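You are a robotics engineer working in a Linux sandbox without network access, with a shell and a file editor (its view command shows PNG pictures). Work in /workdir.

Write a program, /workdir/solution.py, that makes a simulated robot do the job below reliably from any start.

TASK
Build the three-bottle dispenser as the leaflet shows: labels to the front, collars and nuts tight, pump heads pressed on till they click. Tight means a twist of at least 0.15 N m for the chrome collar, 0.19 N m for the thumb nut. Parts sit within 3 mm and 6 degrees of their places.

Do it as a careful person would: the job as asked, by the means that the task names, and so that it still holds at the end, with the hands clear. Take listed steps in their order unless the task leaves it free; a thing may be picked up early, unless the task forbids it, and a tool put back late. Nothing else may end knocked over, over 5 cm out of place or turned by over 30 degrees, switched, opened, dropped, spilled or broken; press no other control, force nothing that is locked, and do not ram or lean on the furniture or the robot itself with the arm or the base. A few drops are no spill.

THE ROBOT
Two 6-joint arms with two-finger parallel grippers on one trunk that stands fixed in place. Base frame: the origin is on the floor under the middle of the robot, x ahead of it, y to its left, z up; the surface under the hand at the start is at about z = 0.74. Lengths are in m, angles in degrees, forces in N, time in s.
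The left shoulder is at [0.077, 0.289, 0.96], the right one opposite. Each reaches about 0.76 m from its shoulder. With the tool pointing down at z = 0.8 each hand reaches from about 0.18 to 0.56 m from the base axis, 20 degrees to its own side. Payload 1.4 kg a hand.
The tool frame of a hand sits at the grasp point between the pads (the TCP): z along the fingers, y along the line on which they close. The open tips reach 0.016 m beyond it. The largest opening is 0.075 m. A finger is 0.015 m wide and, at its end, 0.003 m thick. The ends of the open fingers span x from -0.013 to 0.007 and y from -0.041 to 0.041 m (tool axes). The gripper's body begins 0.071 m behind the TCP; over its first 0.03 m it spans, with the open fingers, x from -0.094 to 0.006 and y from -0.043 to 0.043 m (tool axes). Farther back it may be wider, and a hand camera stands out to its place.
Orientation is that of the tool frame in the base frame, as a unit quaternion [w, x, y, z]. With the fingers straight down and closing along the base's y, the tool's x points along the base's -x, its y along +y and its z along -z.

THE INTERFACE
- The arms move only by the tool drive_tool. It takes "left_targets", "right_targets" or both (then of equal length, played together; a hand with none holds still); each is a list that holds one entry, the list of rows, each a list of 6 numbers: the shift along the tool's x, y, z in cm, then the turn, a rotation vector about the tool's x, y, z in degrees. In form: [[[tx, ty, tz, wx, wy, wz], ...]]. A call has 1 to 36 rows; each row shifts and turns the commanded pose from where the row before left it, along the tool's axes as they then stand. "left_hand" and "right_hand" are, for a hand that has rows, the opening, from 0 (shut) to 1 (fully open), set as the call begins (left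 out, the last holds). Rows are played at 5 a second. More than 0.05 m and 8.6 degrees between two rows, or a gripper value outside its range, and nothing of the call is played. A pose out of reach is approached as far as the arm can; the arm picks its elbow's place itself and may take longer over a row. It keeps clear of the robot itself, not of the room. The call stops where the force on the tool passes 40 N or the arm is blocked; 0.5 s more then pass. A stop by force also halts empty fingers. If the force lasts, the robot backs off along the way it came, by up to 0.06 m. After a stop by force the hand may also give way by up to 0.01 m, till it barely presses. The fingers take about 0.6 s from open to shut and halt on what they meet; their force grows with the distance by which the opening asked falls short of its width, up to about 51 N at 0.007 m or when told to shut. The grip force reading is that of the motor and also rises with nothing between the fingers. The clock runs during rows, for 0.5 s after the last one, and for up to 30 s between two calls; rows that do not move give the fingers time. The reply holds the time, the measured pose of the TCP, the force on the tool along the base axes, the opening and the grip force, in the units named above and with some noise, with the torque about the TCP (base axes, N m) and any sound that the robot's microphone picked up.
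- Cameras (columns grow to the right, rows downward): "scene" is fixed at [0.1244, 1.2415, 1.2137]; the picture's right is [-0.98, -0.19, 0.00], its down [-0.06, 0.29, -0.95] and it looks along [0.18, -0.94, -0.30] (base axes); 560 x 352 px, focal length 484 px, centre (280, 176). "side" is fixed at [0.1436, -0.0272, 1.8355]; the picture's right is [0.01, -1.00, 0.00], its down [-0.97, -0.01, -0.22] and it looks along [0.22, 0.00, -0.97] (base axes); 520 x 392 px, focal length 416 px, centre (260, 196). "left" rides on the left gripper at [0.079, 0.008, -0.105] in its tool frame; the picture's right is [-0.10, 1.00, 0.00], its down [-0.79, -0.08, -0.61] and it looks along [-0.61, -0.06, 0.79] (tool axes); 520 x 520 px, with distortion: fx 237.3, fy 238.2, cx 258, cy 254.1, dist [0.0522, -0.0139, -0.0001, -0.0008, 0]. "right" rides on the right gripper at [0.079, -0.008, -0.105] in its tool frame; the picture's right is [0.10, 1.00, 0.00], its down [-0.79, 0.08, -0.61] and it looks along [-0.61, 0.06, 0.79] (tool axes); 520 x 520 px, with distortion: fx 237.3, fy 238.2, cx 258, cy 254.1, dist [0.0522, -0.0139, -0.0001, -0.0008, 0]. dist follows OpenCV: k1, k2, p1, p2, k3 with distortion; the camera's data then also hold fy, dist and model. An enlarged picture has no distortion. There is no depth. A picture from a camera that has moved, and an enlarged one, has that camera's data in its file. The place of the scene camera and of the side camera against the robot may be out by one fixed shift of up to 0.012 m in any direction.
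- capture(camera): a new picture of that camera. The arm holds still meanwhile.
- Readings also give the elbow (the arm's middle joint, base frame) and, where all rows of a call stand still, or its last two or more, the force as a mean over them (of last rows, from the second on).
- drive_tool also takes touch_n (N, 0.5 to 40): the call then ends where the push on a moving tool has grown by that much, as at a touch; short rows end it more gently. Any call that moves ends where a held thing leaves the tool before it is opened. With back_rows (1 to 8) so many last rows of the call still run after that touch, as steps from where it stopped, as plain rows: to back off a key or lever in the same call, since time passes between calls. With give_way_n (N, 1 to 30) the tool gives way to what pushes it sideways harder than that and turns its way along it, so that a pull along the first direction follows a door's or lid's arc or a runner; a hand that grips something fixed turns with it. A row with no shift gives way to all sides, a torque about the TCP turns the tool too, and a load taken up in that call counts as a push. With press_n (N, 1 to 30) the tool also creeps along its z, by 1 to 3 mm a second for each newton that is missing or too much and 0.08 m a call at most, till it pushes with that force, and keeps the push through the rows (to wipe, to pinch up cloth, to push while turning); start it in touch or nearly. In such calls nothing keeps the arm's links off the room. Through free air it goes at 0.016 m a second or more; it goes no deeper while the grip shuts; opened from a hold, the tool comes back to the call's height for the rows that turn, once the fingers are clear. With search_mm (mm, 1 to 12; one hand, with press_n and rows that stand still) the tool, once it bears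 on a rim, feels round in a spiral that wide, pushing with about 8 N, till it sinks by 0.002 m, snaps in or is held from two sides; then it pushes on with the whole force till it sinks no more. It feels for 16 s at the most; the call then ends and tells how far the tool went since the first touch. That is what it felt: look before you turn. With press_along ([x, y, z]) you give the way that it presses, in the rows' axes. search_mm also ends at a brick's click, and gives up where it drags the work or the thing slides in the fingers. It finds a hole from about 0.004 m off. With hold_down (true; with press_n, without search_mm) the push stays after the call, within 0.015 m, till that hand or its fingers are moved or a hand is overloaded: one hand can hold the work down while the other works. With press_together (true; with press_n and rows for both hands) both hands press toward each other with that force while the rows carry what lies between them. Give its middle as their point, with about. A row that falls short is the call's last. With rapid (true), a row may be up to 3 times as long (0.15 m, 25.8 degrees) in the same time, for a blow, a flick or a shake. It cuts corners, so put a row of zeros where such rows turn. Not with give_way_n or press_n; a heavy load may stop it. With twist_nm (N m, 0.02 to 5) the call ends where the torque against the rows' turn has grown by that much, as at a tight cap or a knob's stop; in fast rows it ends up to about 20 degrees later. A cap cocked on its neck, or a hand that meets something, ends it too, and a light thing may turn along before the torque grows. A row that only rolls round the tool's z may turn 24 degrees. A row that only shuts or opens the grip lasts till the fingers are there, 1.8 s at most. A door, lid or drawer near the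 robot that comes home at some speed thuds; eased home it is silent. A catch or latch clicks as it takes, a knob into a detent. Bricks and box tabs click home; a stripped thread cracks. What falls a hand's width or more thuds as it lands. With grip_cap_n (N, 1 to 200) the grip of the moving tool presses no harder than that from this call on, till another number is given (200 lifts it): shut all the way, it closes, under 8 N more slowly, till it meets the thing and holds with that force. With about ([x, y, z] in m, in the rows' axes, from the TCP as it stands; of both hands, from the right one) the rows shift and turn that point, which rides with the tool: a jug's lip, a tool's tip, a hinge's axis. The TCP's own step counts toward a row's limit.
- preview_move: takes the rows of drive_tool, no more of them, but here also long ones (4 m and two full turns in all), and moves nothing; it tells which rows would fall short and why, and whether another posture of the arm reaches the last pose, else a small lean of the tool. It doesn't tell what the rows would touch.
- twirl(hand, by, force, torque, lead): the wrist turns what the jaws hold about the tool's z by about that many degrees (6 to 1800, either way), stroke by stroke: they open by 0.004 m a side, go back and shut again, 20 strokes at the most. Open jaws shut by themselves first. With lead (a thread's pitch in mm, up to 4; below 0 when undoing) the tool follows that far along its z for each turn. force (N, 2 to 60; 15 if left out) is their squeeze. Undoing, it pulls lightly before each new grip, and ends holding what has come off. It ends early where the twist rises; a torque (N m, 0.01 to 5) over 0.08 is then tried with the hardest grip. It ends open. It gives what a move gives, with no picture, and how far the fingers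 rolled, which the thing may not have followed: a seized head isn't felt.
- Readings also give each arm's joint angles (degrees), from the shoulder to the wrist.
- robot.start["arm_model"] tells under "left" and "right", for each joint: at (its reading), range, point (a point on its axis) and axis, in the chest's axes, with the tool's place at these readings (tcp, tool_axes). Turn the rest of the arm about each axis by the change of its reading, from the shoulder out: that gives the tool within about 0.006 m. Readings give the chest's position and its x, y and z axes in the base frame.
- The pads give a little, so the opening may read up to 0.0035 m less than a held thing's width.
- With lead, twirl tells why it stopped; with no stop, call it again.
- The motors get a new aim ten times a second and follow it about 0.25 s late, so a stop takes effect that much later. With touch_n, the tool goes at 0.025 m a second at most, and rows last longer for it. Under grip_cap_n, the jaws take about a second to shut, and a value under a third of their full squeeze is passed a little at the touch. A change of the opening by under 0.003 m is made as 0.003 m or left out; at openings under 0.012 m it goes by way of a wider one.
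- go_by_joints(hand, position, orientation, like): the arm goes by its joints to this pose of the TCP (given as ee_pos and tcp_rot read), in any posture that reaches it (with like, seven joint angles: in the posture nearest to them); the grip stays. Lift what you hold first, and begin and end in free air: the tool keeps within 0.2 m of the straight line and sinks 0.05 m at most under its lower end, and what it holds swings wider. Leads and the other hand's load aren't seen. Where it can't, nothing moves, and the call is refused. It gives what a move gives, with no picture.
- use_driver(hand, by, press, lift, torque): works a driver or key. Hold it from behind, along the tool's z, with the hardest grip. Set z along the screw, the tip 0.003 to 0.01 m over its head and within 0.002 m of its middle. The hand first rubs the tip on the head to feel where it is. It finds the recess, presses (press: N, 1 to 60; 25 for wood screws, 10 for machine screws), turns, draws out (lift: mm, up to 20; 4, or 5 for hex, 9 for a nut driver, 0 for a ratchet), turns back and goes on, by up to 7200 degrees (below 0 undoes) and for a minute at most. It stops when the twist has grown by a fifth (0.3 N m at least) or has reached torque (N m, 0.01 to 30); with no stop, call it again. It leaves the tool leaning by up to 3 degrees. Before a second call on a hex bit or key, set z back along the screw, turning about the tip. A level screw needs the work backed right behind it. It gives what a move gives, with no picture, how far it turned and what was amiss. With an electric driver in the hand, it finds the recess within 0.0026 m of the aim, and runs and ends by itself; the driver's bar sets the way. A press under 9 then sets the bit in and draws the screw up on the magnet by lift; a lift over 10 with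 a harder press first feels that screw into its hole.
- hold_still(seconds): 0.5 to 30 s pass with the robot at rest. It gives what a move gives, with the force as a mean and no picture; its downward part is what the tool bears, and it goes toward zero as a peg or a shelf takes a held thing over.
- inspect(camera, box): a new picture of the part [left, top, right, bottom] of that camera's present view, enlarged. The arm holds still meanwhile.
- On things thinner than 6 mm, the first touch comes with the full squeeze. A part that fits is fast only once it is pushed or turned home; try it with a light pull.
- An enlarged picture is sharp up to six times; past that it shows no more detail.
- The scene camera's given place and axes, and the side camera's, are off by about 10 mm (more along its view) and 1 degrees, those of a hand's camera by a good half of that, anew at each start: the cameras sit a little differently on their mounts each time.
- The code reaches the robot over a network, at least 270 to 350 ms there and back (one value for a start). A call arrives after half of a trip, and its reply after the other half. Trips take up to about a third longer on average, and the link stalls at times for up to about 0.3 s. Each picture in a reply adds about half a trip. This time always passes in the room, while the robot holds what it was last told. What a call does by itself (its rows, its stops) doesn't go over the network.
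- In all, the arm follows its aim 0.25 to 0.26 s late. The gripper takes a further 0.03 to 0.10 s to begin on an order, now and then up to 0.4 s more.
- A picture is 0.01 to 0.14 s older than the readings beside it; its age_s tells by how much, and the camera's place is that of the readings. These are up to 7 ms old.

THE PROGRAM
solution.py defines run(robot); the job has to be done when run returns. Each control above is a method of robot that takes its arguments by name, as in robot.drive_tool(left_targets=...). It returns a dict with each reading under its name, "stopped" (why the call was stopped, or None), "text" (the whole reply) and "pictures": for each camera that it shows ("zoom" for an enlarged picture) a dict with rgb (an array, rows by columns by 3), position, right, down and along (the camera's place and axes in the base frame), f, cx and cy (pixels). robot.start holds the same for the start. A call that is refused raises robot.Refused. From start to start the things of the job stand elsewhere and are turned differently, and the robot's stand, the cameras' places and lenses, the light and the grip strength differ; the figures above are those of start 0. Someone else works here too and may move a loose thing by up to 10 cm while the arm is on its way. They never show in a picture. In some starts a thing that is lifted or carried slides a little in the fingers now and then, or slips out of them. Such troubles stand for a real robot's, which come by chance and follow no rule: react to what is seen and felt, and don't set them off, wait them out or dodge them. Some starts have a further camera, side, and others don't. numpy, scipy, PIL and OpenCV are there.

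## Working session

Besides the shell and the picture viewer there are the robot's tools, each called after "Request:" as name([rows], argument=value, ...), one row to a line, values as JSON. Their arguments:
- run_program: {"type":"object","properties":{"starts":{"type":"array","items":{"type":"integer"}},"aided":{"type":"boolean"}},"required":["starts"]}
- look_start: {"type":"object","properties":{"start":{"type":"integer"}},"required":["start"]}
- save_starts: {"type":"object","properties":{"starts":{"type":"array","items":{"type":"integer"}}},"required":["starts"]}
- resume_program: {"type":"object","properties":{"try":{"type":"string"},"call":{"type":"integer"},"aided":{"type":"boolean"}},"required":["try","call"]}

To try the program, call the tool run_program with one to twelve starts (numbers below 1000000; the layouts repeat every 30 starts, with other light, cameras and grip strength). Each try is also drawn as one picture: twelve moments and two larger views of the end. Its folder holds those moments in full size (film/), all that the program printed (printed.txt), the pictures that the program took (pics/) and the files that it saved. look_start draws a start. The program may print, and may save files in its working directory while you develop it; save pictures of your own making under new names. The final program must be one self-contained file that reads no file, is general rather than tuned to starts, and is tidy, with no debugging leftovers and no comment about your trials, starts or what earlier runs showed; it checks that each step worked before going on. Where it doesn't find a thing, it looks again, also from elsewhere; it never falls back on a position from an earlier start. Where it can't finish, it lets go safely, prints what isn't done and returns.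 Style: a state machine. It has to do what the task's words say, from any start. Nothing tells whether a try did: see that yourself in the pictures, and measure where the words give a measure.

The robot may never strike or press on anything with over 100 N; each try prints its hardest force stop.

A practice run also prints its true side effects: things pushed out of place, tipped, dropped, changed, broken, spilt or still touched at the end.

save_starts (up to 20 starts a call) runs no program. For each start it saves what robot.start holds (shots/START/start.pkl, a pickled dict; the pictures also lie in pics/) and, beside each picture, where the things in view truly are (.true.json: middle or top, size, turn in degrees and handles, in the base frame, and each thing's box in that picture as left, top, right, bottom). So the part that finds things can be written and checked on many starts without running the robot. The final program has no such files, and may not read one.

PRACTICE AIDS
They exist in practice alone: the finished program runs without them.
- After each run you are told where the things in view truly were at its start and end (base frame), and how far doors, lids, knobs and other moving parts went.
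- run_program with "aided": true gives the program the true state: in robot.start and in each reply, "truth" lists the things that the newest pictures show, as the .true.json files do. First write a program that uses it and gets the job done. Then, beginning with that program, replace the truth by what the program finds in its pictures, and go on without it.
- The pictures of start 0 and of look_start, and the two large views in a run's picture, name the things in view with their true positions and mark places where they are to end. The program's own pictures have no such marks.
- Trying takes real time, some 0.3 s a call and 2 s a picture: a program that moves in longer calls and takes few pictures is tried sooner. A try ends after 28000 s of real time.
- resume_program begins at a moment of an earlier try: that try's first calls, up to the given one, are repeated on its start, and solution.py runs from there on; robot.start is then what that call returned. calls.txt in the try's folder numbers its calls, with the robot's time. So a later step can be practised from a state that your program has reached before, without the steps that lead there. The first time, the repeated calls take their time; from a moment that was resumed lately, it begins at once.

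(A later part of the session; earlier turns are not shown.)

```bash
cd /workdir && cat src/80_job.py | sed -n 1,420p
```

```text
# ------------------------------------------------------------------------- state machine

TIGHT = 0.4             # N m, well over what collars and nuts need and well under what they bear
MOST_TROUBLES = 25
MOST_TRIES = 10         # at any one job


class Job:
    """One part that is to go to one place along the stand."""

    def __init__(self, kind, along, colour=None):
        self.kind, self.along, self.colour = kind, along * MM, colour
        self.thing = None               # is set once the job is done
        self.tries = self.shifts = 0

    def takes(self, thing):
        return thing.kind is self.kind and thing.colour == self.colour

    def __str__(self):
        return '%s at %d mm' % (self.kind.name, round(self.along / MM))


def leaflet(colours):
    """The jobs in their order, for pockets with tags of these colours."""
    steps = ((PUMP, POCKETS), (COLLAR, POCKETS), (PLATE, [0]), (NUT, POSTS), (HEAD, POCKETS))
    return ([Job(BOTTLE, along, colour) for along, colour in zip(POCKETS, colours)]
            + [Job(kind, along) for kind, places in steps for along in places])


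class Builder(Bench):
    """Each state is a method that does one step, checks it and returns the next state's name.
    A step that goes wrong raises Trouble, which leads to recover."""

    def __init__(self, robot):
        super().__init__(robot)
        self.robot, self.state, self.troubles = robot, 'find_stand', 0
        self.jobs, self.job, self.plan, self.winding = leaflet(HUES), None, None, None
        self.calibrated = []            # the arms that are
        self.lost = None                # where the part that went missing was last known to be

    def advance(self):
        try:
            self.state = getattr(self, self.state)()
        except (Trouble, self.robot.Refused) as trouble:
            print('%s: %s' % (self.state, trouble))
            self.troubles += 1
            if self.state in ('give_up', 'finish'):
                self.state = 'finish' if self.state == 'give_up' else None
            else:
                self.state = 'recover' if self.troubles < MOST_TROUBLES else 'give_up'

    def open_jobs(self):
        return [job for job in self.jobs if not job.thing]

    def missing(self):
        """The kinds of which too few loose parts are known."""
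        jobs = self.open_jobs()
        return {job.kind for job in jobs if sum(map(job.takes, self.loose))
                < sum(other.kind is job.kind and other.colour == job.colour for other in jobs)}

    def seat(self, job):
        return self.stand.pose @ pose((0, job.along, job.kind.seat))

    def forget(self, thing):
        """Has the next search look for this part anew."""
        self.loose.remove(thing)
        self.lost = pose(thing.middle())

    def aim(self, height):
        """The tool's pose that holds the part at this height over its goal."""
        return lifted(self.plan.goal, height) @ inverse(self.held)

    # Getting to know the table

    def find_stand(self):
        """Finds the stand with the camera of an arm that is not calibrated yet."""
        self.use(next(arm for arm in self.arms if arm not in self.calibrated))
        fit, colours = self.look_for_stand()
        if self.stand is None:
            self.stand = Thing(STAND, upright((*fit.pose[:2, 3], TABLE), yaw_of(fit.pose)))
            self.easel = Thing(EASEL, self.stand.pose)
            self.furniture += [self.stand, self.easel]
            self.jobs = leaflet(colours)
        centre = pose(self.stand.pose[:3, 3])
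        trial = self.arm.calibration.moved_to(self.arm.joints)
        trial.learn(trial.slopes(centre[:3, 3]),
                    twist_of(inverse(centre) @ fit.pose @ inverse(self.stand.pose) @ centre),
                    np.diag(np.repeat([2 * MM, 0.5 * DEG], 3) ** -2))
        self.arm.calibration = trial
        return 'calibrate'

    def calibrate(self):
        """Sights the stand from many postures, and the fingertips against it."""
        arm, views, sightings = self.arm, [], 0
        window = arm.window(carry(arm.tool, FINGERTIP + [(0, -0.05, 0), (0, 0.05, 0)]))
        for seed in range(3):
            for _ in self.tour(carry(self.stand.pose, UP * 0.03), 7, seed=seed):
                sightings += self.sight_stand()
                views.append(arm.look(window=window))
            if sightings >= 6 and arm.calibration.learn_fingertips(views, arm.opening):
                self.calibrated.append(arm)
                return 'find_stand' if len(self.calibrated) < len(self.arms) else 'survey'
        raise Trouble('the %s arm could not be calibrated' % arm.side)

    def tiles(self, xs, width):
        """Points of the table, so far behind the stand and up to this far to either side."""
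        return [carry(self.stand.pose, (x, y, 0))
                for y in np.arange(-width, width + 0.1, 0.2) for x in xs]

    def survey(self):
        """Looks over the whole table, tile by tile."""
        left, right = (carry(arm.calibration.seat(arm.calibration.values), SHOULDERS[arm.side])
                       for arm in self.arms)
        self.deck.pose = (upright((left + right) / 2, np.arctan2(*(left - right)[1::-1]) - np.pi / 2)
                          @ pose(-(SHOULDERS['left'] + SHOULDERS['right']) / 2))
        for centre in self.tiles((-0.11, 0.08), 0.4):
            self.use(self.arms[int(centre[1] < 0)])
            for _ in self.tour(centre, 1, reach=0.32, pitch=20):
                self.look_over(centre)
        return 'search'

    def scans(self, rounds):
        """Scans of the table for as long as parts are missing. Each round has its middle, its
        radius and a number of looks."""
        for centre, radius, count in rounds:
            if self.missing():
                self.use(self.arms[int(centre[1] < 0)])
                for _ in self.tour(centre, count, 0.18 + 0.8 * radius, pitch=30, seed=self.troubles):
                    yield self.scan(centre, radius)
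                    if not self.missing():
                        break

    def sweep(self, rounds, patience):
        """Examines what stands out in the scans, and then so many of the vaguer hunches."""
        hunches, examined = [], []

        def follow_up(stray):
            if stray.kind in self.missing() and len(stray.near(examined)) < 2:
                examined.append(stray)
                self.examine(stray)

        for scan in self.scans(rounds):
            for kind in self.missing():
                for stray in self.suspects(scan, kind):
                    hunches.append(stray)
                    if self.stands_out([scan.view], stray, 0.46, 0.08):
                        follow_up(stray)
                    if kind not in self.missing():
                        break
        ranked = sorted(hunches, key=lambda stray: -sum(other.merit for other in stray.near(hunches)))
        fresh = (stray for stray in ranked if not stray.near(examined))
        for stray in itertools.islice(fresh, patience):
            follow_up(stray)

    def search(self):
        """Looks for parts that are missing: near where one was lost, then anywhere."""
        first = np.r_[(self.stand.pose if self.lost is None else self.lost)[:2, 3], TABLE]
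        tiles = self.tiles((-0.13, 0.02, 0.17), 0.5)
        tiles.sort(key=lambda tile: np.linalg.norm(tile - first))
        self.sweep([(first, 0.09, 2), (first, 0.17, 3)], 3)
        self.sweep([(tile, 0.15, 2) for tile in tiles], 15)
        self.lost = None
        if self.unseen in self.furniture:
            self.furniture.remove(self.unseen)
            self.furniture += [Thing(RACK if thing.kind is PUMP else CRADLE,
                                     pose(thing.pose[:3, 3], self.stand.pose[:3, :3]))
                               for thing in self.loose if thing.kind.foot]
        return 'choose'

    def choose(self):
        """Takes up the next job, and plans which hand is to bring which part, and how."""
        self.plan = None
        self.place_easel()
        if not self.open_jobs():
            return 'finish'
        job = self.job = self.open_jobs()[0]
        seat, choice = self.seat(job), list(filter(job.takes, self.loose))
        if not choice or job.tries >= MOST_TRIES:
            return 'give_up'
        choice = ([thing for thing in choice if distance(thing.pose, seat) < 0.02]
                  or [thing for thing in choice if fallen(thing.pose)]
                  or [thing for thing in choice if thing.merit == EXAMINED] or choice)
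        thing, off = choice[0], carry(inverse(seat), choice[0].pose[:3, 3])
        if fallen(thing.pose):
            plans = [plan for arm in self.arms
                     for plan in plans_to_right(arm, thing, seat, self.stand, self.things())]
        elif not thing.label_known:
            return 'read_label'
        elif job.kind.slack and np.hypot(*off[:2]) < 3 * MM and off[2] < job.kind.slack + 2 * MM:
            plans = plans_in_place(self.arms, thing, seat, self.things(thing))
        else:
            plans = plans_to_seat(self.arms, choice, seat, self.stand, self.things())
        job.tries += 1
        detours = []
        if all(plan.cost > min(SHIFT * (1 + job.shifts), HOPELESS) for plan in plans):
            detours += plans_to_shift(self.arms, thing, self.stand, self.things())
            detours += plans_to_drag(self.arms, thing, self.things())
        plans = [plan for plan in plans + detours if plan.cost < HOPELESS]
        if not plans:
            self.forget(thing)
            raise Trouble('there is no way to bring the %s' % job)
        plan = self.plan = min(plans, key=lambda plan: plan.cost)
        job.shifts += plan in detours
        return 'preview' if plan.seated and (job.kind is PLATE or job.tries > 2) else 'approach'

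    def read_label(self):
        """Looks at a bottle's sides until the label is seen, or three bare ones."""
        bottle = next(filter(self.job.takes, self.loose))
        self.use(self.arms[int(bottle.pose[1, 3] < 0)])
        bodies, votes, tried = self.bodies(bottle), np.zeros(4), np.zeros(4)
        tools = lookouts(self.arm, carry(bottle.pose, UP * 0.05), self.things(), 0.24, 45)

        def prospect(tool):
            eye = carry(tool, EYE)
            return sum(np.clip(facing(face, eye) - 0.35, 0, 0.25) / (1 + tries) ** 2
                       * (1 - hidden(eye, carry(face, LABEL[::7]), bodies).mean())
                       for face, vote, tries in zip(faces(bottle.pose), votes, tried) if not vote)

        while tools and tried.sum() < 12:
            tools.sort(key=prospect)
            self.travel(tools.pop(), FULL_OPENING)
            view = self.arm.look(bottle.corners())
            shown = [facing(face, view.pose[:3, 3]) for face in faces(bottle.pose)]
            tried += np.array(shown) >= min(max(shown), 0.35)
            bottle.pose = faces(bottle.pose)[np.argmin(shown)]      # is fitted without its label
            if not self.measure(view, bottle, 3, 3, 3):
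                break
            bottle.pose = faces(bottle.pose)[-np.argmin(shown)]
            votes += [label_shows(view, face, bottle.colour, bodies) for face in faces(bottle.pose)]
            if np.sum(votes > 0) == 1 or np.sum(votes < 0) == 3:
                bottle.pose, bottle.label_known = faces(bottle.pose)[votes.argmax()], True
                return 'choose'
        self.forget(bottle)
        raise Trouble('the label of the %s bottle was not found' % bottle.colour)

    # Fetching a part

    def preview(self):
        """Sights the stand from where the hand is going to be, as the part may hide it there."""
        plan = self.plan
        self.use(plan.arm)
        self.travel(lifted(plan.goal, plan.drop + HOVER) @ inverse(plan.thing.pose) @ plan.grasp(),
                    plan.hold.opening)
        plan.sighted = self.sight_stand()
        return 'approach'

    def approach(self):
        thing = self.plan.thing
        self.use(self.plan.arm)
        self.travel(lifted(self.plan.grasp(), HOVER), self.plan.hold.opening)
        if not self.measure(self.arm.look(thing.corners()), thing, 3, 3, 4):
            raise Trouble('the %s is not where it was' % thing.kind.name)
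        return 'drag' if self.plan.hold is FINGERTIPS else 'grip'

    def drag(self):
        plan, arm = self.plan, self.arm
        arm.arrive(lifted(plan.grasp(), 4 * MM), HOVER)
        arm.press(2, 2)
        arm.press(2, 0.4, arm.line(arm.tool, plan.goal @ inverse(plan.origin) @ arm.tool, 3 * MM))
        arm.move(lifted(arm.tool, 0.04))
        self.plan = None
        self.forget(plan.thing)
        return 'search'

    def grip(self):
        plan, thing, arm = self.plan, self.plan.thing, self.arm
        arm.arrive(plan.grasp(), HOVER + RISE)
        self.measure(arm.look(thing.corners()), thing, 1.5, 1, 2, thing.kind is PLATE)
        if np.linalg.norm(arm.tool[:3, 3] - plan.grasp()[:3, 3]) > 1.5 * MM:
            arm.arrive(plan.grasp(), HOVER)
        if flat_on_table(thing.kind, thing.pose):
            arm.press(1, 1)
        arm.grip(0)
        if not arm.holds(plan.hold.width):
            raise Trouble('the fingers missed the %s' % thing.kind.name)
        held = inverse(arm.tool) @ thing.pose
        self.held = pose((0, -carry(held, plan.hold.spot)[1], 0)) @ held
        self.load, self.width, plan.origin = thing, plan.hold.width, thing.pose
        return 'insert' if plan.in_place else 'lift'

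    def lift(self):
        self.arm.move(lifted(self.arm.tool, clearance(self.load.kind, self.plan.origin)), stride=0.008)
        self.check_load()
        return 'bring'

    def bring(self):
        self.travel(self.aim(self.plan.drop + 0.006))
        return 'align'

    def align(self):
        """Lines the part up over its goal, and over the part that it goes onto."""
        plan, load, job = self.plan, self.load, self.job
        below = next((other for other in self.jobs if plan.seated and other.along == job.along
                      and other.kind is {PUMP: BOTTLE, COLLAR: PUMP, HEAD: PUMP}.get(job.kind)), None)
        for _ in range(4):
            if plan.seated and load.kind is not PLATE:
                plan.sighted |= self.sight_stand()
            view = self.check_load(plan.goal[:3, 3] + UP * (plan.drop - 0.021))
            if below:
                below.thing.pose = self.seat(below)
                leeway = (1, 0.3, 1) if plan.sighted else (3, 2, 1)
                plan.sighted |= self.measure(view, below.thing, *leeway)
                plan.goal = pose((*(below.thing.pose - plan.goal)[:2, 3], 0)) @ plan.goal
            if plan.seated and not plan.sighted:
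                raise Trouble('the stand is not where it was')
            turn = rotation_vector(inverse(plan.goal) @ load.pose)
            loose = 1 if plan.seated else 4
            if distance(plan.goal, load.pose) < loose * 0.8 * MM and np.abs(turn).max() < loose * DEG:
                break
            self.arm.nudge(self.aim(load.pose[2, 3] - plan.goal[2, 3] - 1 * MM))
        return 'insert'

    # Fitting it

    def insert(self):
        """Lowers the part until it rests. If it catches on the way, the hand feels for the hole,
        and if that fails too, takes the part up a little to line it up anew."""
        arm, plan, load = self.arm, self.plan, self.load
        rest, felt = plan.goal[2, 3] + plan.slack, False
        self.follow_load()
        for _ in range(5):
            before = load.pose[2, 3]
            arm.press(4, 2 + max(before - rest, 0) / 0.014)
            self.check_load()
            stalled = load.pose[2, 3] > before - 1 * MM
            if load.pose[2, 3] < rest + (8 if stalled and not plan.slack else 1.8) * MM:
                return 'release' if not plan.slack else 'click' if load.kind is HEAD else 'unhand'
            if stalled:
                if felt:
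                    break
                felt = True
                arm.press(8, 1, search_mm=3)
                self.follow_load()
        plan.catches += 1
        if plan.catches % 3 == 0:
            raise Trouble('the %s does not go down' % load.kind.name)
        arm.press(1, 1)
        arm.move(lifted(arm.tool, 0.012), stride=0.004)
        return 'align'

    def unhand(self):
        """From here on the part is on its thread, and the hand only turns it."""
        self.load, self.winding = None, Winding(self.plan, self.things(self.plan.thing))
        return 'screw'

    def swing_back(self):
        """Opens the fingers, turns them back, and sees how far down the part is."""
        arm, plan, thing, winding = self.arm, self.plan, self.plan.thing, self.winding
        path = [arm.aim] * 2 + winding.swing(winding.first, winding.lag)
        arm.follow(path, self.width + 0.012, rest=1)
        thing.pose = lifted(plan.goal, thing.pose[2, 3] - plan.goal[2, 3])
        if self.measure(arm.look(thing.corners()), thing, 2, 2):
            winding.learn_lag()

    def screw(self):
        """One stroke, which ends early when the twist rises."""
        arm, kind, winding = self.arm, self.job.kind, self.winding
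        winding.strokes -= 1
        if winding.strokes < 0:
            raise Trouble('the %s does not get tight' % kind.name)
        path = [arm.aim] * 4 + winding.swing(winding.last, -1.5 * MM * UP)
        stopped = arm.follow(path, 0, rest=0, grip_cap_n=32, twist_nm=TIGHT / 2)
        if not arm.holds(self.width):
            raise Trouble('the fingers came off the %s' % kind.name)
        stiff = stopped or arm.torque[2] > TIGHT / 2
        self.swing_back()
        down = self.plan.thing.pose[2, 3] < self.plan.goal[2, 3] + 0.4 * MM
        return 'tighten' if stiff or down else 'screw'

    def tighten(self):
        """Turns on by small steps with the hardest grip, reading the twist at rest after each."""
        arm, winding = self.arm, self.winding
        friction = abs(arm.torque[2])
        arm.grip(0)
        for azimuth in np.arange(winding.first, winding.last, -5 * DEG)[1:15]:
            arm.follow(winding.swing(azimuth)[-1:])
            if arm.holds(self.width) and arm.torque[2] - friction > TIGHT:
                return 'release'
        self.swing_back()
        return 'screw'

    def click(self):
        """Presses a head harder and harder until it snaps on."""
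        arm, plan = self.arm, self.plan
        miss = wrap(yaw_of(self.load.pose) - yaw_of(plan.goal))
        if abs(miss) > 2 * DEG:
            arm.move(about(self.load.pose[:3, 3], -UP * miss) @ arm.tool)
        for force in (20, 25, 30, 30):
            arm.press(force, 2.5)
            if 'snap' in arm.heard:
                break
        arm.press(1, 2)
        return 'release'

    def release(self):
        plan = self.plan
        self.let_go(self.width)
        if plan.seated or not fallen(plan.origin):
            return 'verify'
        self.plan = None
        self.forget(plan.thing)
        return 'search'

    def verify(self):
        """Looks whether the part sits where it should, if need be from other sides."""
        plan, thing = self.plan, self.plan.thing
        for _ in itertools.chain([None], self.tour(thing.corners().mean(0), 2, reach=0.22)):
            thing.pose = plan.goal
            sighted = not plan.seated or self.sight_stand()
            view = self.arm.look(thing.corners())
            if not self.measure(view, thing, 1.5, 2, 2, 0.5):
                continue
            if not plan.seated:
                return 'choose'
            miss = twist_of(inverse(self.seat(self.job)) @ thing.pose)
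            bare = thing.kind is BOTTLE and label_shows(
                view, thing.pose, thing.colour, self.bodies(thing)) < 0
            if (sighted and not bare and np.hypot(*miss[:2]) < 2.8 * MM and abs(miss[2]) < 1.7 * MM
                    and abs(miss[5]) * thing.kind.keyed < 4 * DEG):
                self.loose.remove(thing)
```

```bash
cd /workdir && sed -n 420,491p src/80_job.py && cat src/75_bench.py
```

```text
                self.loose.remove(thing)
                self.built.append(thing)
                self.job.thing, thing.pose = thing, self.seat(self.job)
                return 'choose'
        raise Trouble('the %s does not sit right' % thing.kind.name)

    # When something went wrong

    def recover(self):
        """With the part still in hand, tries again or puts it back. Else looks for it anew."""
        arm, plan = self.arm, self.plan
        arm.aim = arm.joints
        if self.holding() and not plan.in_place and plan.setbacks < 3:
            plan.setbacks += 1
            self.follow_load()
            sunk = max(plan.goal[2, 3] + plan.drop - self.load.pose[2, 3], 0)
            arm.move(lifted(arm.tool, sunk + 0.01))
            self.check_load()
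            if plan.setbacks > 1:
                plan.goal, plan.seated = plan.origin, False
            return 'bring'
        self.follow_load()
        tool = plan and plan.grasp()
        self.let_go(plan.hold.width if plan else FULL_OPENING)
        if plan:
            arm.troubled.append(tool)
            self.plan = None
            self.forget(plan.thing)
        if len(self.calibrated) < len(self.arms):
            return 'find_stand'
        return 'check_stand' if self.job else 'survey'

    def check_stand(self):
        """Follows the stand if it was moved, and looks whether the part is on its seat."""
        job, seat = self.job, self.seat(self.job)
        self.use(min(self.arms, key=lambda arm: distance(seat, pose(SHOULDERS[arm.side]))))
        for _ in self.tour(carry(seat, UP * 0.01), 3, reach=0.25):
            if self.sight_stand():
                break
        else:
            found = self.look_for_stand()[0].pose
            move = upright((*found[:2, 3], TABLE), yaw_of(found)) @ inverse(self.stand.pose)
            for thing in [self.stand, *self.built]:
                thing.pose = move @ thing.pose
            return 'search'
        if self.lost is not None and distance(self.lost, seat) < 0.05:
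            thing = part(job.kind, lifted(seat, job.kind.slack), job.colour)
            if self.measure(self.arm.look(thing.corners()), thing, 2, 5, 5, 2):
                thing.merit = EXAMINED
                self.loose.append(thing)
        return 'search'

    def give_up(self):
        """Sets down what the hand may hold, where it is."""
        if self.load:
            self.follow_load()
            self.arm.press(3, 2 + (self.load.pose[2, 3] - TABLE) / 0.012)
            self.let_go(self.width)
        return 'finish'

    def finish(self):
        print('Not done: ' + ', '.join(map(str, self.open_jobs())) if self.open_jobs()
              else 'The dispenser is built.')
        for arm in sorted(self.arms, key=lambda arm: arm is not self.arm):
            self.park(arm)
        return None


def run(robot):
    builder = Builder(robot)
    while builder.state:
        builder.advance()
# ------------------------------------------------------------------ looking and handling

EXAMINED = np.inf       # the merit of a stray part that was seen from close by
SLIDES = ([np.array([x, 0, z, 0, 0, 0]) * MM for x in range(-24, 25, 6) for z in (0, 6)]
          + [np.array([0, 0, 0, 0, turn, 0]) * DEG for turn in (-30, -20, -10, 10, 20, 30)])


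class Bench:
    """What is known of the table, and the looks and moves that keep it up to date.

    The stand, where it was first seen, fixes the frame in which everything else is placed.
    """

    def __init__(self, robot):
        self.arms = [Arm(robot, side) for side in SHOULDERS]
        self.arm = self.arms[0]         # the working arm
        self.deck, self.unseen = Thing(DECK, np.eye(4)), Thing(UNSEEN, np.eye(4))
        self.stand = self.easel = None
        self.furniture = [self.deck, self.unseen]
        self.loose, self.built = [], []
        self.load = None                # the part in the working hand
        self.held = None                # its pose in the tool's frame
        self.width = 0.0                # and its width between the fingers

    def things(self, *left_out):
        return [thing for thing in self.furniture + self.loose + self.built if thing not in left_out]

    def bodies(self, *left_out):
        """What may be in the way of a look."""
        return [(thing.pose, thing.shape.solids)
                for thing in self.things(self.unseen, self.easel, *left_out)]

    def place_easel(self):
        """The leaflet is kept clear of: it stands behind the stand and behind the loose parts."""
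        self.easel.pose = self.stand.pose
        while any(self.easel.gap(thing.points()) < 0.015 for thing in self.loose):
            self.easel.pose = self.easel.pose @ pose((5 * MM, 0, 0))

    def park(self, arm):
        outward = np.sign(SHOULDERS[arm.side][1])
        rest = pose((0.3, 0.46 * outward, 0.99), hand_axes(0.5 * outward, 0))
        if distance(arm.tool, rest) > 0.02:
            self.arm = arm
            self.travel(rest, FULL_OPENING)

    def use(self, arm):
        """Makes this the working arm, and takes the other out of its way."""
        self.park(next(other for other in self.arms if other is not arm))
        self.arm = arm

    def travel(self, goal, opening=None):
        hand = hand_points(self.arm.opening if opening is None else opening)
        load = carry(self.held, self.load.kind.points) if self.load else hand[:0]
        way = route(self.arm, lifted(goal, RISE), hand, load, self.things(self.load))
        self.arm.arrive(goal, way=way, opening=opening)

    def tour(self, target, count, reach=0.3, **options):
        """Takes the open hand to one lookout on the target after another."""
        tools = (lookouts(self.arm, target, self.things(), reach, **options)
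                 or lookouts(self.arm, target, self.things(), reach + 0.12, **options))
        for tool in varied(self.arm, tools, count):
            self.travel(tool, FULL_OPENING)
            yield tool

    def look_for_stand(self):
        """Searches the table for the stand. Returns its fit and the colours of its pockets."""
        for x, y in ((0.45, 0), (0.45, 0.15), (0.45, -0.15), (0.33, 0), (0.57, 0)):
            target = np.array([x, y, TABLE])
            for _ in self.tour(target, 3, reach=0.38, pitch=20):
                found = spot_stand(self.arm.look(), target)
                if found:
                    return found
        raise Trouble('the stand is nowhere to be seen')

    def sight_stand(self):
        """Sets the working arm's calibration right by a look at the stand, if it is in sight."""
        arm, view, stand = self.arm, self.arm.look(), self.stand
        self.follow_load()
        trial = arm.calibration.moved_to(arm.joints)
        slopes, view.pose = trial.slopes(stand.pose[:3, 3]), trial.camera(arm.joints)
        spread = np.linalg.cholesky(slopes @ trial.covariance @ slopes.T)
        fit = Fit(view, STAND, stand.pose, spread, self.bodies(stand))
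        if fit.quality < (0.5 if self.built else 0.6) or fit.count < 25:
            return False
        trial.learn(slopes, fit.twist, fit.information)
        arm.calibration = trial
        self.follow_load()
        return True

    def stands_free(self, thing, others):
        """Whether a part can be where it seems: borne by something, and inside of nothing."""
        points = thing.points()
        lowest = points[:, 2].min() - TABLE
        borne = lowest < thing.kind.foot + 7 * MM or any(other.gap(points) < 7 * MM for other in others)
        sunk = sum(other.encloses(thing.points(0.6)).mean() for other in others
                   if other.shape is not RACK or fallen(thing.pose))
        return borne and sunk < 0.3 and lowest > -15 * MM

    def scan(self, centre, radius):
        view = self.arm.look(centre + circle_points(radius, 0.02))
        return Scan(view, centre, radius + 0.03, 1.5 * MM)

    def look_over(self, centre):
        """Takes note of the parts that stand round a point of the table as they were laid out."""
        scan = self.scan(centre, 0.14)
        found = [thing for kind in KINDS
                 for thing in spot_parts(scan, kind, [as_laid_out(kind)], self.bodies(*self.loose))
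                 if self.stands_free(thing, self.things(self.unseen, *self.loose))]
        self.loose = apart(self.loose + found)

    def agreement(self, views, thing, leeway=2):
        """How well a part fits all these pictures."""
        fits = [self.refit(view, thing, leeway, leeway, 2) for view in views]
        return sum(fit.quality * fit.share for fit in fits) / (sum(fit.share for fit in fits) + 0.35)

    def stands_out(self, views, thing, least, margin):
        """Whether it fits at least so well, and by a margin better than it would right beside:
        in clutter, a small part fits nearly anywhere."""
        kind, agreement = thing.kind, self.agreement(views, thing)
        shifts = circle_points(max(0.55 * np.ptp(kind.points, axis=0).min(), 0.01), 0, count=8)
        return agreement > least and (kind is PLATE or all(
            self.agreement(views, part(kind, pose(shift) @ thing.pose), 1) < agreement - margin
            for shift in shifts))

    def strays(self, scan, kind, ways):
        """What may be parts of a kind, not known yet, at rest in one of these ways."""
        found = spot_parts(scan, kind, [as_laid_out(kind), *ways], self.bodies(), 0.48)
        others = self.things(self.unseen, self.easel)
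        return [thing for thing in found if self.stands_free(thing, others)]

    def suspects(self, scan, kind):
        """The likeliest of these: first on the table, then on top of other things."""
        for levels in (LEVELS[:1], LEVELS[1:]):
            ways = [way for level in levels for way in as_dropped(kind, level)]
            yield from apart(self.strays(scan, kind, ways))[:6]

    def likeliest(self, views, guesses):
        """The guess with the most support in these pictures. The best few are fitted to all of
        them in turn, also end for end."""
        def support(guess):
            fits = [self.refit(view, guess, 2, 2, 2) for view in views]
            return sum(fit.count * (2 - 1 / fit.quality) for fit in fits if fit.quality)

        guesses = sorted(guesses, key=support)[-3:]
        for guess, turn in itertools.product(guesses[:], (np.eye(4), guesses[0].kind.flip)):
            guesses.append(part(guess.kind, guess.pose @ turn, guess.colour))
            for view in views * 2:
                self.measure(view, guesses[-1], 2, 2, 3)
        return max(guesses, key=support)

    def examine(self, stray):
        """Looks at a stray part from close by and from several sides, to see how it lies."""
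        kind, centre, views = stray.kind, stray.middle(), []
        self.furniture.append(stray)
        try:
            for _ in self.tour(centre, 3, reach=0.2 if kind is not PLATE else 0.3):
                self.sight_stand()
                views.append(self.arm.look(centre + 1.6 * (stray.corners() - centre)))
        finally:
            self.furniture.remove(stray)
        for view, other in itertools.product(views, self.loose):
            if other.gap(stray.points()) < 0.01:        # it may have bumped into this one
                self.measure(view, other, 4, 1, 6)
        self.make_out(views, stray)

    def make_out(self, views, stray):
        """Takes note of a stray part if these pictures bear it out, or two of them do so clearly."""
        kind, scans = stray.kind, [Scan(view, stray.middle(), 0.02, 1.5 * MM) for view in views]
        levels = [level for level in LEVELS if level < stray.points()[:, 2].min() - TABLE + 0.02]
        for manner in (as_dropped, as_leaning):
            ways = [way for level in levels for way in manner(kind, level)]
            guesses = [guess for scan in scans for guess in self.strays(scan, kind, ways)]
            stray = self.likeliest(views, [stray, *guesses])
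            if self.agreement(views, stray) > 0.74:
                break
        if self.stands_out(views, stray, 0.58, 0.17) or any(
                self.stands_out(pair, stray, 0.72, 0.12) for pair in itertools.combinations(views, 2)):
            stray.merit = EXAMINED
            self.loose.append(stray)

    def refit(self, view, thing, shift, rise, turn=0.0, tilt=0.0):
        """A part's fit in a picture; it may be off by so many millimetres and degrees."""
        if fallen(thing.pose):
            turn = tilt = max(turn, 2)
        elif not thing.kind.keyed:
            turn = 0
        spread = np.array([shift * MM, shift * MM, rise * MM, tilt * DEG, tilt * DEG, turn * DEG])
        pivot = thing.middle() if fallen(thing.pose) else None
        return Fit(view, thing.shape, thing.pose, spread, self.bodies(thing), pivot)

    def measure(self, view, thing, *leeway):
        """Corrects a part's pose by a picture. Returns whether the part was made out."""
        fit = self.refit(view, thing, *leeway)
        if fit.quality > 0.6:
            thing.pose = fit.pose
        return fit.quality > 0.6

    def follow_load(self):
        if self.load:
            self.load.pose = self.arm.tool @ self.held

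    def holding(self):
        return self.load is not None and self.arm.holds(self.width)

    def check_load(self, *also):
        """Makes sure that the part is in the fingers, and measures how it sits there. Returns
        the picture, which also shows the given points."""
        load = self.load
        if not self.holding():
            raise Trouble('the %s is not in the fingers' % load.kind.name)
        self.follow_load()
        view = self.arm.look(np.vstack([load.corners(), *also]))
        self.follow_load()
        tool, others = self.arm.tool, self.bodies(load)
        spread = np.kron(np.eye(2), tool[:3, :3]) * np.r_[
            np.array([1.5, 0.5, 1.5]) * MM, np.array([4 if load.kind is PLATE else 0.7, 3, 1.5]) * DEG]

        def fit_after(slide):
            guess = tool @ step(slide) @ self.held
            return Fit(view, load.shape, guess, spread, others, carry(tool, PAD))

        fit = fit_after(np.zeros(6))
        if fit.quality < 0.8:
            slid = max(map(fit_after, SLIDES), key=lambda other: other.quality * other.share ** 0.3)
            fit = slid if slid.quality > fit.quality + 0.07 else fit
        if fit.quality > 0.6:
            self.held, load.pose = inverse(tool) @ fit.pose, fit.pose
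        return view

    def let_go(self, width):
        """Opens the fingers a little wider than this, and takes the hand straight up."""
        self.load = None
        self.arm.grip(width + 0.01)
        self.arm.move(lifted(self.arm.tool, 0.04), stride=0.01)
```

```bash
cd /workdir && cat src/70_plan.py
```

```text
# ------------------------------------------------------------------------------ planning

SWING = 8 * DEG             # a screwing hand turns this far in a row
STOPOVER = 1.0              # the cost of putting a part down on the way
SHIFT = 20                  # of taking it to a free place, and no more than that
DRAG = 50                   # of drawing it out of a corner with the fingertips


def clearance(kind, frame):
    """How far a part at this pose is lifted to come free."""
    return 0.02 if fallen(frame) else kind.draw


def effort(arm, kind, hold, frame, rise, things, steepest=47, sides=None, blind=0):
    """For each lean and azimuth, how awkward it is to hold a part here and rise from here, with
    fingers that slant by so many degrees at the most. blind is the cost of seeing nothing of it."""
    marks = carry(frame, hold.spot + np.vstack([circle_points(0.016, z, count=6) for z in (0, 0.012)]))
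    near = [thing for thing in things if thing.shape is DECK or thing.shape is EASEL
            or distance(thing.pose, frame) < 0.35]
    bodies = [(thing.pose, thing.shape.solids) for thing in near]
    tools = grasps(kind, hold, frame)
    slant = np.arccos(-tools[..., 2, 2].clip(-1, 1))
    skew = np.arcsin(np.abs(tools[..., 2, 1]).clip(0, 1))
    askew = 3 * DEG if flat_on_table(kind, frame) else hold.askew
    table = np.full(slant.shape, np.inf)
    sides = hold.sides if sides is None else sides
    for index in map(tuple, np.argwhere(sides & (slant < steepest * DEG) & (skew < askew))):
        tool = tools[index]
        cost = strain(arm.posture(tool))
        if cost < np.inf:
            unseen = hidden(carry(tool, EYE), marks, bodies).mean()
            cramped = sum(weight * crowding(carry(lifted(tool, height), hold.hand), near, 4 * MM)
                          for weight, height in ((2, 0), (1, rise / 2), (1, rise + RISE)))
            table[index] = (cost + strain(arm.posture(lifted(tool, rise)))
                            + min(strain(arm.posture(lifted(tool, TABLE + 0.16 - tool[2, 3]))), 4) / 2
                            + (slant[index] / (45 * DEG)) ** 2 + 8 * (skew[index] / askew) ** 4
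                            + cramped + 8 * unseen ** 2 + blind * unseen ** 8 + arm.distrust(tool))
    return table


def picking_effort(arm, thing, hold, things):
    return effort(arm, thing.kind, hold, thing.pose, max(clearance(thing.kind, thing.pose), HOVER),
                  [other for other in things if other is not thing], blind=50)


def placing_effort(arm, kind, seat, things):
    table = effort(arm, kind, kind.hold, seat, kind.drop + HOVER, things, 63 if kind is PUMP else 45)
    if kind in SCREWED:
        table = (table + np.roll(table, 2, 1) + np.roll(table, -2, 1)) / 2
    return table


class Plan:
    """One hand takes a part, by the best grasp in a table of efforts, to a goal: its seat on the
    stand or a stop on the way."""

    def __init__(self, arm, thing, hold, table, goal, seated):
        self.row, self.column = np.unravel_index(table.argmin(), table.shape)
        self.arm, self.thing, self.hold, self.cost = arm, thing, hold, table.min()
        self.goal, self.seated = goal, seated
        self.origin = thing.pose        # where the part was taken from
        self.in_place = False           # whether it sits on its seat already and need not be lifted
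        self.sighted = False            # whether the stand was seen from over the goal
        self.mark = np.eye(4)           # the frame on the part that the hold counts from
        self.setbacks = self.catches = 0

    def grasp(self):
        tools = grasps(self.thing.kind, self.hold, self.thing.pose @ self.mark)
        return tools[self.row, self.column]

    @property
    def drop(self):
        return self.thing.kind.drop if self.seated else clearance(self.thing.kind, self.goal)

    @property
    def slack(self):
        return self.thing.kind.slack if self.seated else 0.0


def plan_any_turn(arm, thing, hold, picking, placing, goal, seated):
    """The plan for a part that may arrive with any turn about its own axis."""
    plan = Plan(arm, thing, hold, picking + placing.min(1, keepdims=True), goal, seated)
    plan.goal = goal @ upright((0, 0, 0), AZIMUTHS[placing[plan.row].argmin()] - AZIMUTHS[plan.column])
    return plan


def free_spots(stand, arms, things, count=1):
    """Bare places on the table near the stand, handy for these arms."""
    ring = np.vstack([circle_points(radius, 0.012, count=12) for radius in (0.02, 0.05)])
    spots = [stand.pose @ pose((x, y, 0)) for x in np.arange(-0.15, 0.06, 0.025)
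             for y in np.arange(-0.4, 0.41, 0.025)]

    def cost(spot):
        reach = np.array([distance(spot, pose(SHOULDERS[arm.side])) for arm in arms])
        return (np.mean(((reach - 0.35) / 0.12) ** 2) + np.exp((0.24 - spot[0, 3]) / 0.03)
                + 3 * crowding(carry(spot, ring), things, 10 * MM))

    chosen = []
    for spot in sorted(spots, key=cost):
        if len(chosen) < count and all(distance(spot, other) > 0.08 for other in chosen):
            chosen.append(spot)
    return chosen


def plans_in_place(arms, thing, seat, things):
    """Ways to take hold again of a part that sits on its seat."""
    kind = thing.kind
    if not kind.keyed:
        thing.pose = pose(thing.pose[:3, 3], seat[:3, :3])
    plans = [Plan(arm, thing, kind.hold, placing_effort(arm, kind, thing.pose, things), seat, True)
             for arm in arms]
    for plan in plans:
        plan.in_place = True
    return plans


def plans_to_seat(arms, choice, seat, stand, things):
    """Ways to bring one of these like parts to the seat, or to a stop from where it is easier."""
    kind, hold = choice[0].kind, choice[0].kind.hold
    others = [thing for thing in things if thing not in choice]
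    placing = {arm: placing_effort(arm, kind, seat, others) for arm in arms}
    picking = {(arm, thing): picking_effort(arm, thing, hold, things)
               for arm in arms for thing in choice}
    plans = [Plan(arm, thing, hold, table + placing[arm], seat, True) if kind.keyed
             else plan_any_turn(arm, thing, hold, table, placing[arm], seat, True)
             for (arm, thing), table in picking.items()]
    (first, thing), table = min(picking.items(), key=lambda item: item[1].min())
    second = min(arms, key=lambda arm: placing[arm].min())
    least = table.min() + placing[second].min() + STOPOVER
    if kind is PLATE:
        plans += plans_to_cradle(arms, thing, placing, others)
    elif kind is not PUMP and least < min(plan.cost for plan in plans):
        spot, = free_spots(stand, (first, second), things)
        others = [other for other in things if other is not thing]
        there = {arm: effort(arm, kind, hold, spot, kind.draw, others, sides=True)
                 for arm in {first, second}}
        ending = placing[second] if kind.keyed else placing[second].min(1, keepdims=True)
        for shift, turn in enumerate(AZIMUTHS):
            plan = Plan(first, thing, hold, table + np.roll(there[first], -shift, 1),
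                        spot @ upright((0, 0, 0), turn), False)
            plan.cost += STOPOVER + (np.roll(there[second], -shift, 1) + ending).min()
            plans.append(plan)
    return plans


def plans_to_cradle(arms, plate, placing, things):
    """Ways to take the plate between two of its holes and lay it on the near side of its cradle."""
    plans = []
    for cradle in [thing for thing in things if thing.shape is CRADLE]:
        for turn in (0, np.pi):
            spot = pose((-0.02, 0, 0)) @ cradle.pose @ upright((0, 0, 0), turn)
            onward = min((effort(arm, PLATE, PLATE.hold, spot, HOVER, things) + placing[arm]).min()
                         for arm in arms)
            for arm, hold in itertools.product(arms, PLATE.holds[1:]):
                table = (picking_effort(arm, plate, hold, things)
                         + effort(arm, PLATE, hold, spot, HOVER, things))
                plans.append(Plan(arm, plate, hold, table + STOPOVER + onward, spot, False))
    return plans


def plans_to_right(arm, thing, seat, stand, things):
    """Ways to stand up a part that fell over, or at first only to lay it down so that this gets
    easier. A pump cannot stand, so it goes straight to its seat."""
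    kind, others = thing.kind, [other for other in things if other is not thing]
    holds, spins = (kind.holds[1:], (90, -90)) if kind is HEAD else (kind.holds, [0])
    sides = None if kind in (HEAD, PLATE) else np.abs(np.sin(AZIMUTHS)) < 0.1
    picking = {hold: picking_effort(arm, thing, hold, things) for hold in holds}
    if min(table.min() for table in picking.values()) >= HOPELESS:
        return []
    spots = [spot @ upright((0, 0, 0), yaw) for spot in free_spots(stand, [arm], others, 2)
             for yaw in AZIMUTHS[::2]]

    def goals(tips, steepest):
        frames = [spot @ kind.resting(tip, spin) for spot in spots for tip in tips for spin in spins]
        return [(frame, {hold: effort(arm, kind, hold, frame, 0.02, others, steepest, sides=sides)
                         for hold in holds}) for frame in frames]

    def plans(goal, tables):
        return [Plan(arm, thing, hold, picking[hold] + table, goal, False) if kind is HEAD
                else plan_any_turn(arm, thing, hold, picking[hold], table, goal, goal is seat)
                for hold, table in tables.items()]

    if kind is PUMP:
        standing = [(seat, {kind.hold: placing_effort(arm, kind, seat, others)})]
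    else:
        standing = goals([0] if kind is BOTTLE else [12, 24], 63)
    ending = {hold: np.min([tables[hold].min(1) for _, tables in standing], 0)
              for hold in standing[0][1]}
    found = [plan for goal in standing for plan in plans(*goal)]
    for goal, tables in goals((83, 104) if kind is PUMP else (90, 100), 47):
        onward = min((tables[hold].min(1) + costs).min() for hold, costs in ending.items())
        for plan in plans(goal, tables):
            plan.cost += 3 * STOPOVER + min(onward, HOPELESS / 2)
            found.append(plan)
    return found


def plans_to_shift(arms, thing, stand, things):
    """Ways to take a part out of a cramped place by any hold, and to lay it down as it lay."""
    kind, others = thing.kind, [other for other in things if other is not thing]
    lying = pose(-np.r_[thing.middle()[:2], thing.points()[:, 2].min()]) @ thing.pose
    plans = []
    for arm in arms:
        spot, = free_spots(stand, [arm], others)
        for hold in PINCHES[kind]:
            picking = picking_effort(arm, thing, hold, things) + SHIFT
            for yaw in AZIMUTHS[::2] if picking.min() < HOPELESS else ():
                goal = spot @ upright((0, 0, 0), yaw) @ lying
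                table = picking + effort(arm, kind, hold, goal, 0.02, others)
                plans.append(Plan(arm, thing, hold, table, goal, False))
    return plans


def plans_to_drag(arms, thing, things):
    """Ways to put the shut fingers on top of a part and to draw it away from its neighbours."""
    kind, others = thing.kind, [other for other in things if other is not thing]
    top = pose(np.r_[carry(thing.pose, UP * kind.middle)[:2], thing.points()[:, 2].max()])
    if top[2, 3] > TABLE + 0.06:
        return []
    ways = sorted(circle_points(0.035, 0), key=lambda way: sum(
        crowding(thing.points() + share * way + 2 * MM * UP, others, 0.01) for share in (0.3, 0.6, 1)))
    plans = []
    for arm, way in itertools.product(arms, ways[:2]):
        table = sum(effort(arm, kind, FINGERTIPS, frame, HOVER, others)
                    for frame in (top, pose(way) @ top))
        plans.append(Plan(arm, thing, FINGERTIPS, table + DRAG, pose(way) @ thing.pose, False))
        plans[-1].mark = inverse(thing.pose) @ top
    return plans


class Winding:
    """How a hand swings to and fro round a part that it screws on, from the azimuth first to the
    azimuth last."""

    def __init__(self, plan, things):
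        self.plan, self.middle = plan, plan.arm.azimuth
        self.first, self.last = (self.farthest(way, things) for way in (1, -1))
        turn = SCREWED[plan.thing.kind] * 2 * np.pi
        self.strokes = int(1.3 * turn / (self.first - self.last)) + 5       # that it may still take
        self.lag = np.zeros(3)          # how far the hand falls short as it swings back

    def tool(self, place, azimuth):
        return pose(place) @ self.plan.hold.tool(azimuth, self.plan.hold.leans[self.plan.row, 0])

    def farthest(self, way, things):
        plan, azimuth = self.plan, self.middle + way * 3 * SWING
        for _ in range(9):
            tool = self.tool(plan.goal[:3, 3], azimuth + way * SWING)
            if (max(strain(plan.arm.posture(lifted(tool, rise))) for rise in (0, 0.012)) >= 0.9
                    or crowding(carry(tool, plan.hold.hand), things, 4 * MM) >= 0.6):
                break
            azimuth += way * SWING
        return azimuth

    def swing(self, end, shift=0.0):
        """The postures that take the hand round the part's axis, to this azimuth."""
        plan = self.plan
        start = self.middle + wrap(plan.arm.azimuth - self.middle)
        place = np.r_[plan.goal[:2, 3], plan.thing.pose[2, 3]] + shift
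        return [plan.arm.posture(self.tool(place, azimuth))
                for azimuth in np.linspace(start, end, int(abs(end - start) / SWING) + 2)]

    def learn_lag(self):
        """Compares where the fingers have come to with where the part is seen from there."""
        wanted = self.tool(self.plan.thing.pose[:3, 3], self.first)
        miss = carry(wanted, PAD) - carry(self.plan.arm.tool, PAD)
        self.lag = np.clip(self.lag + 0.5 * miss, -5 * MM, 5 * MM)
```

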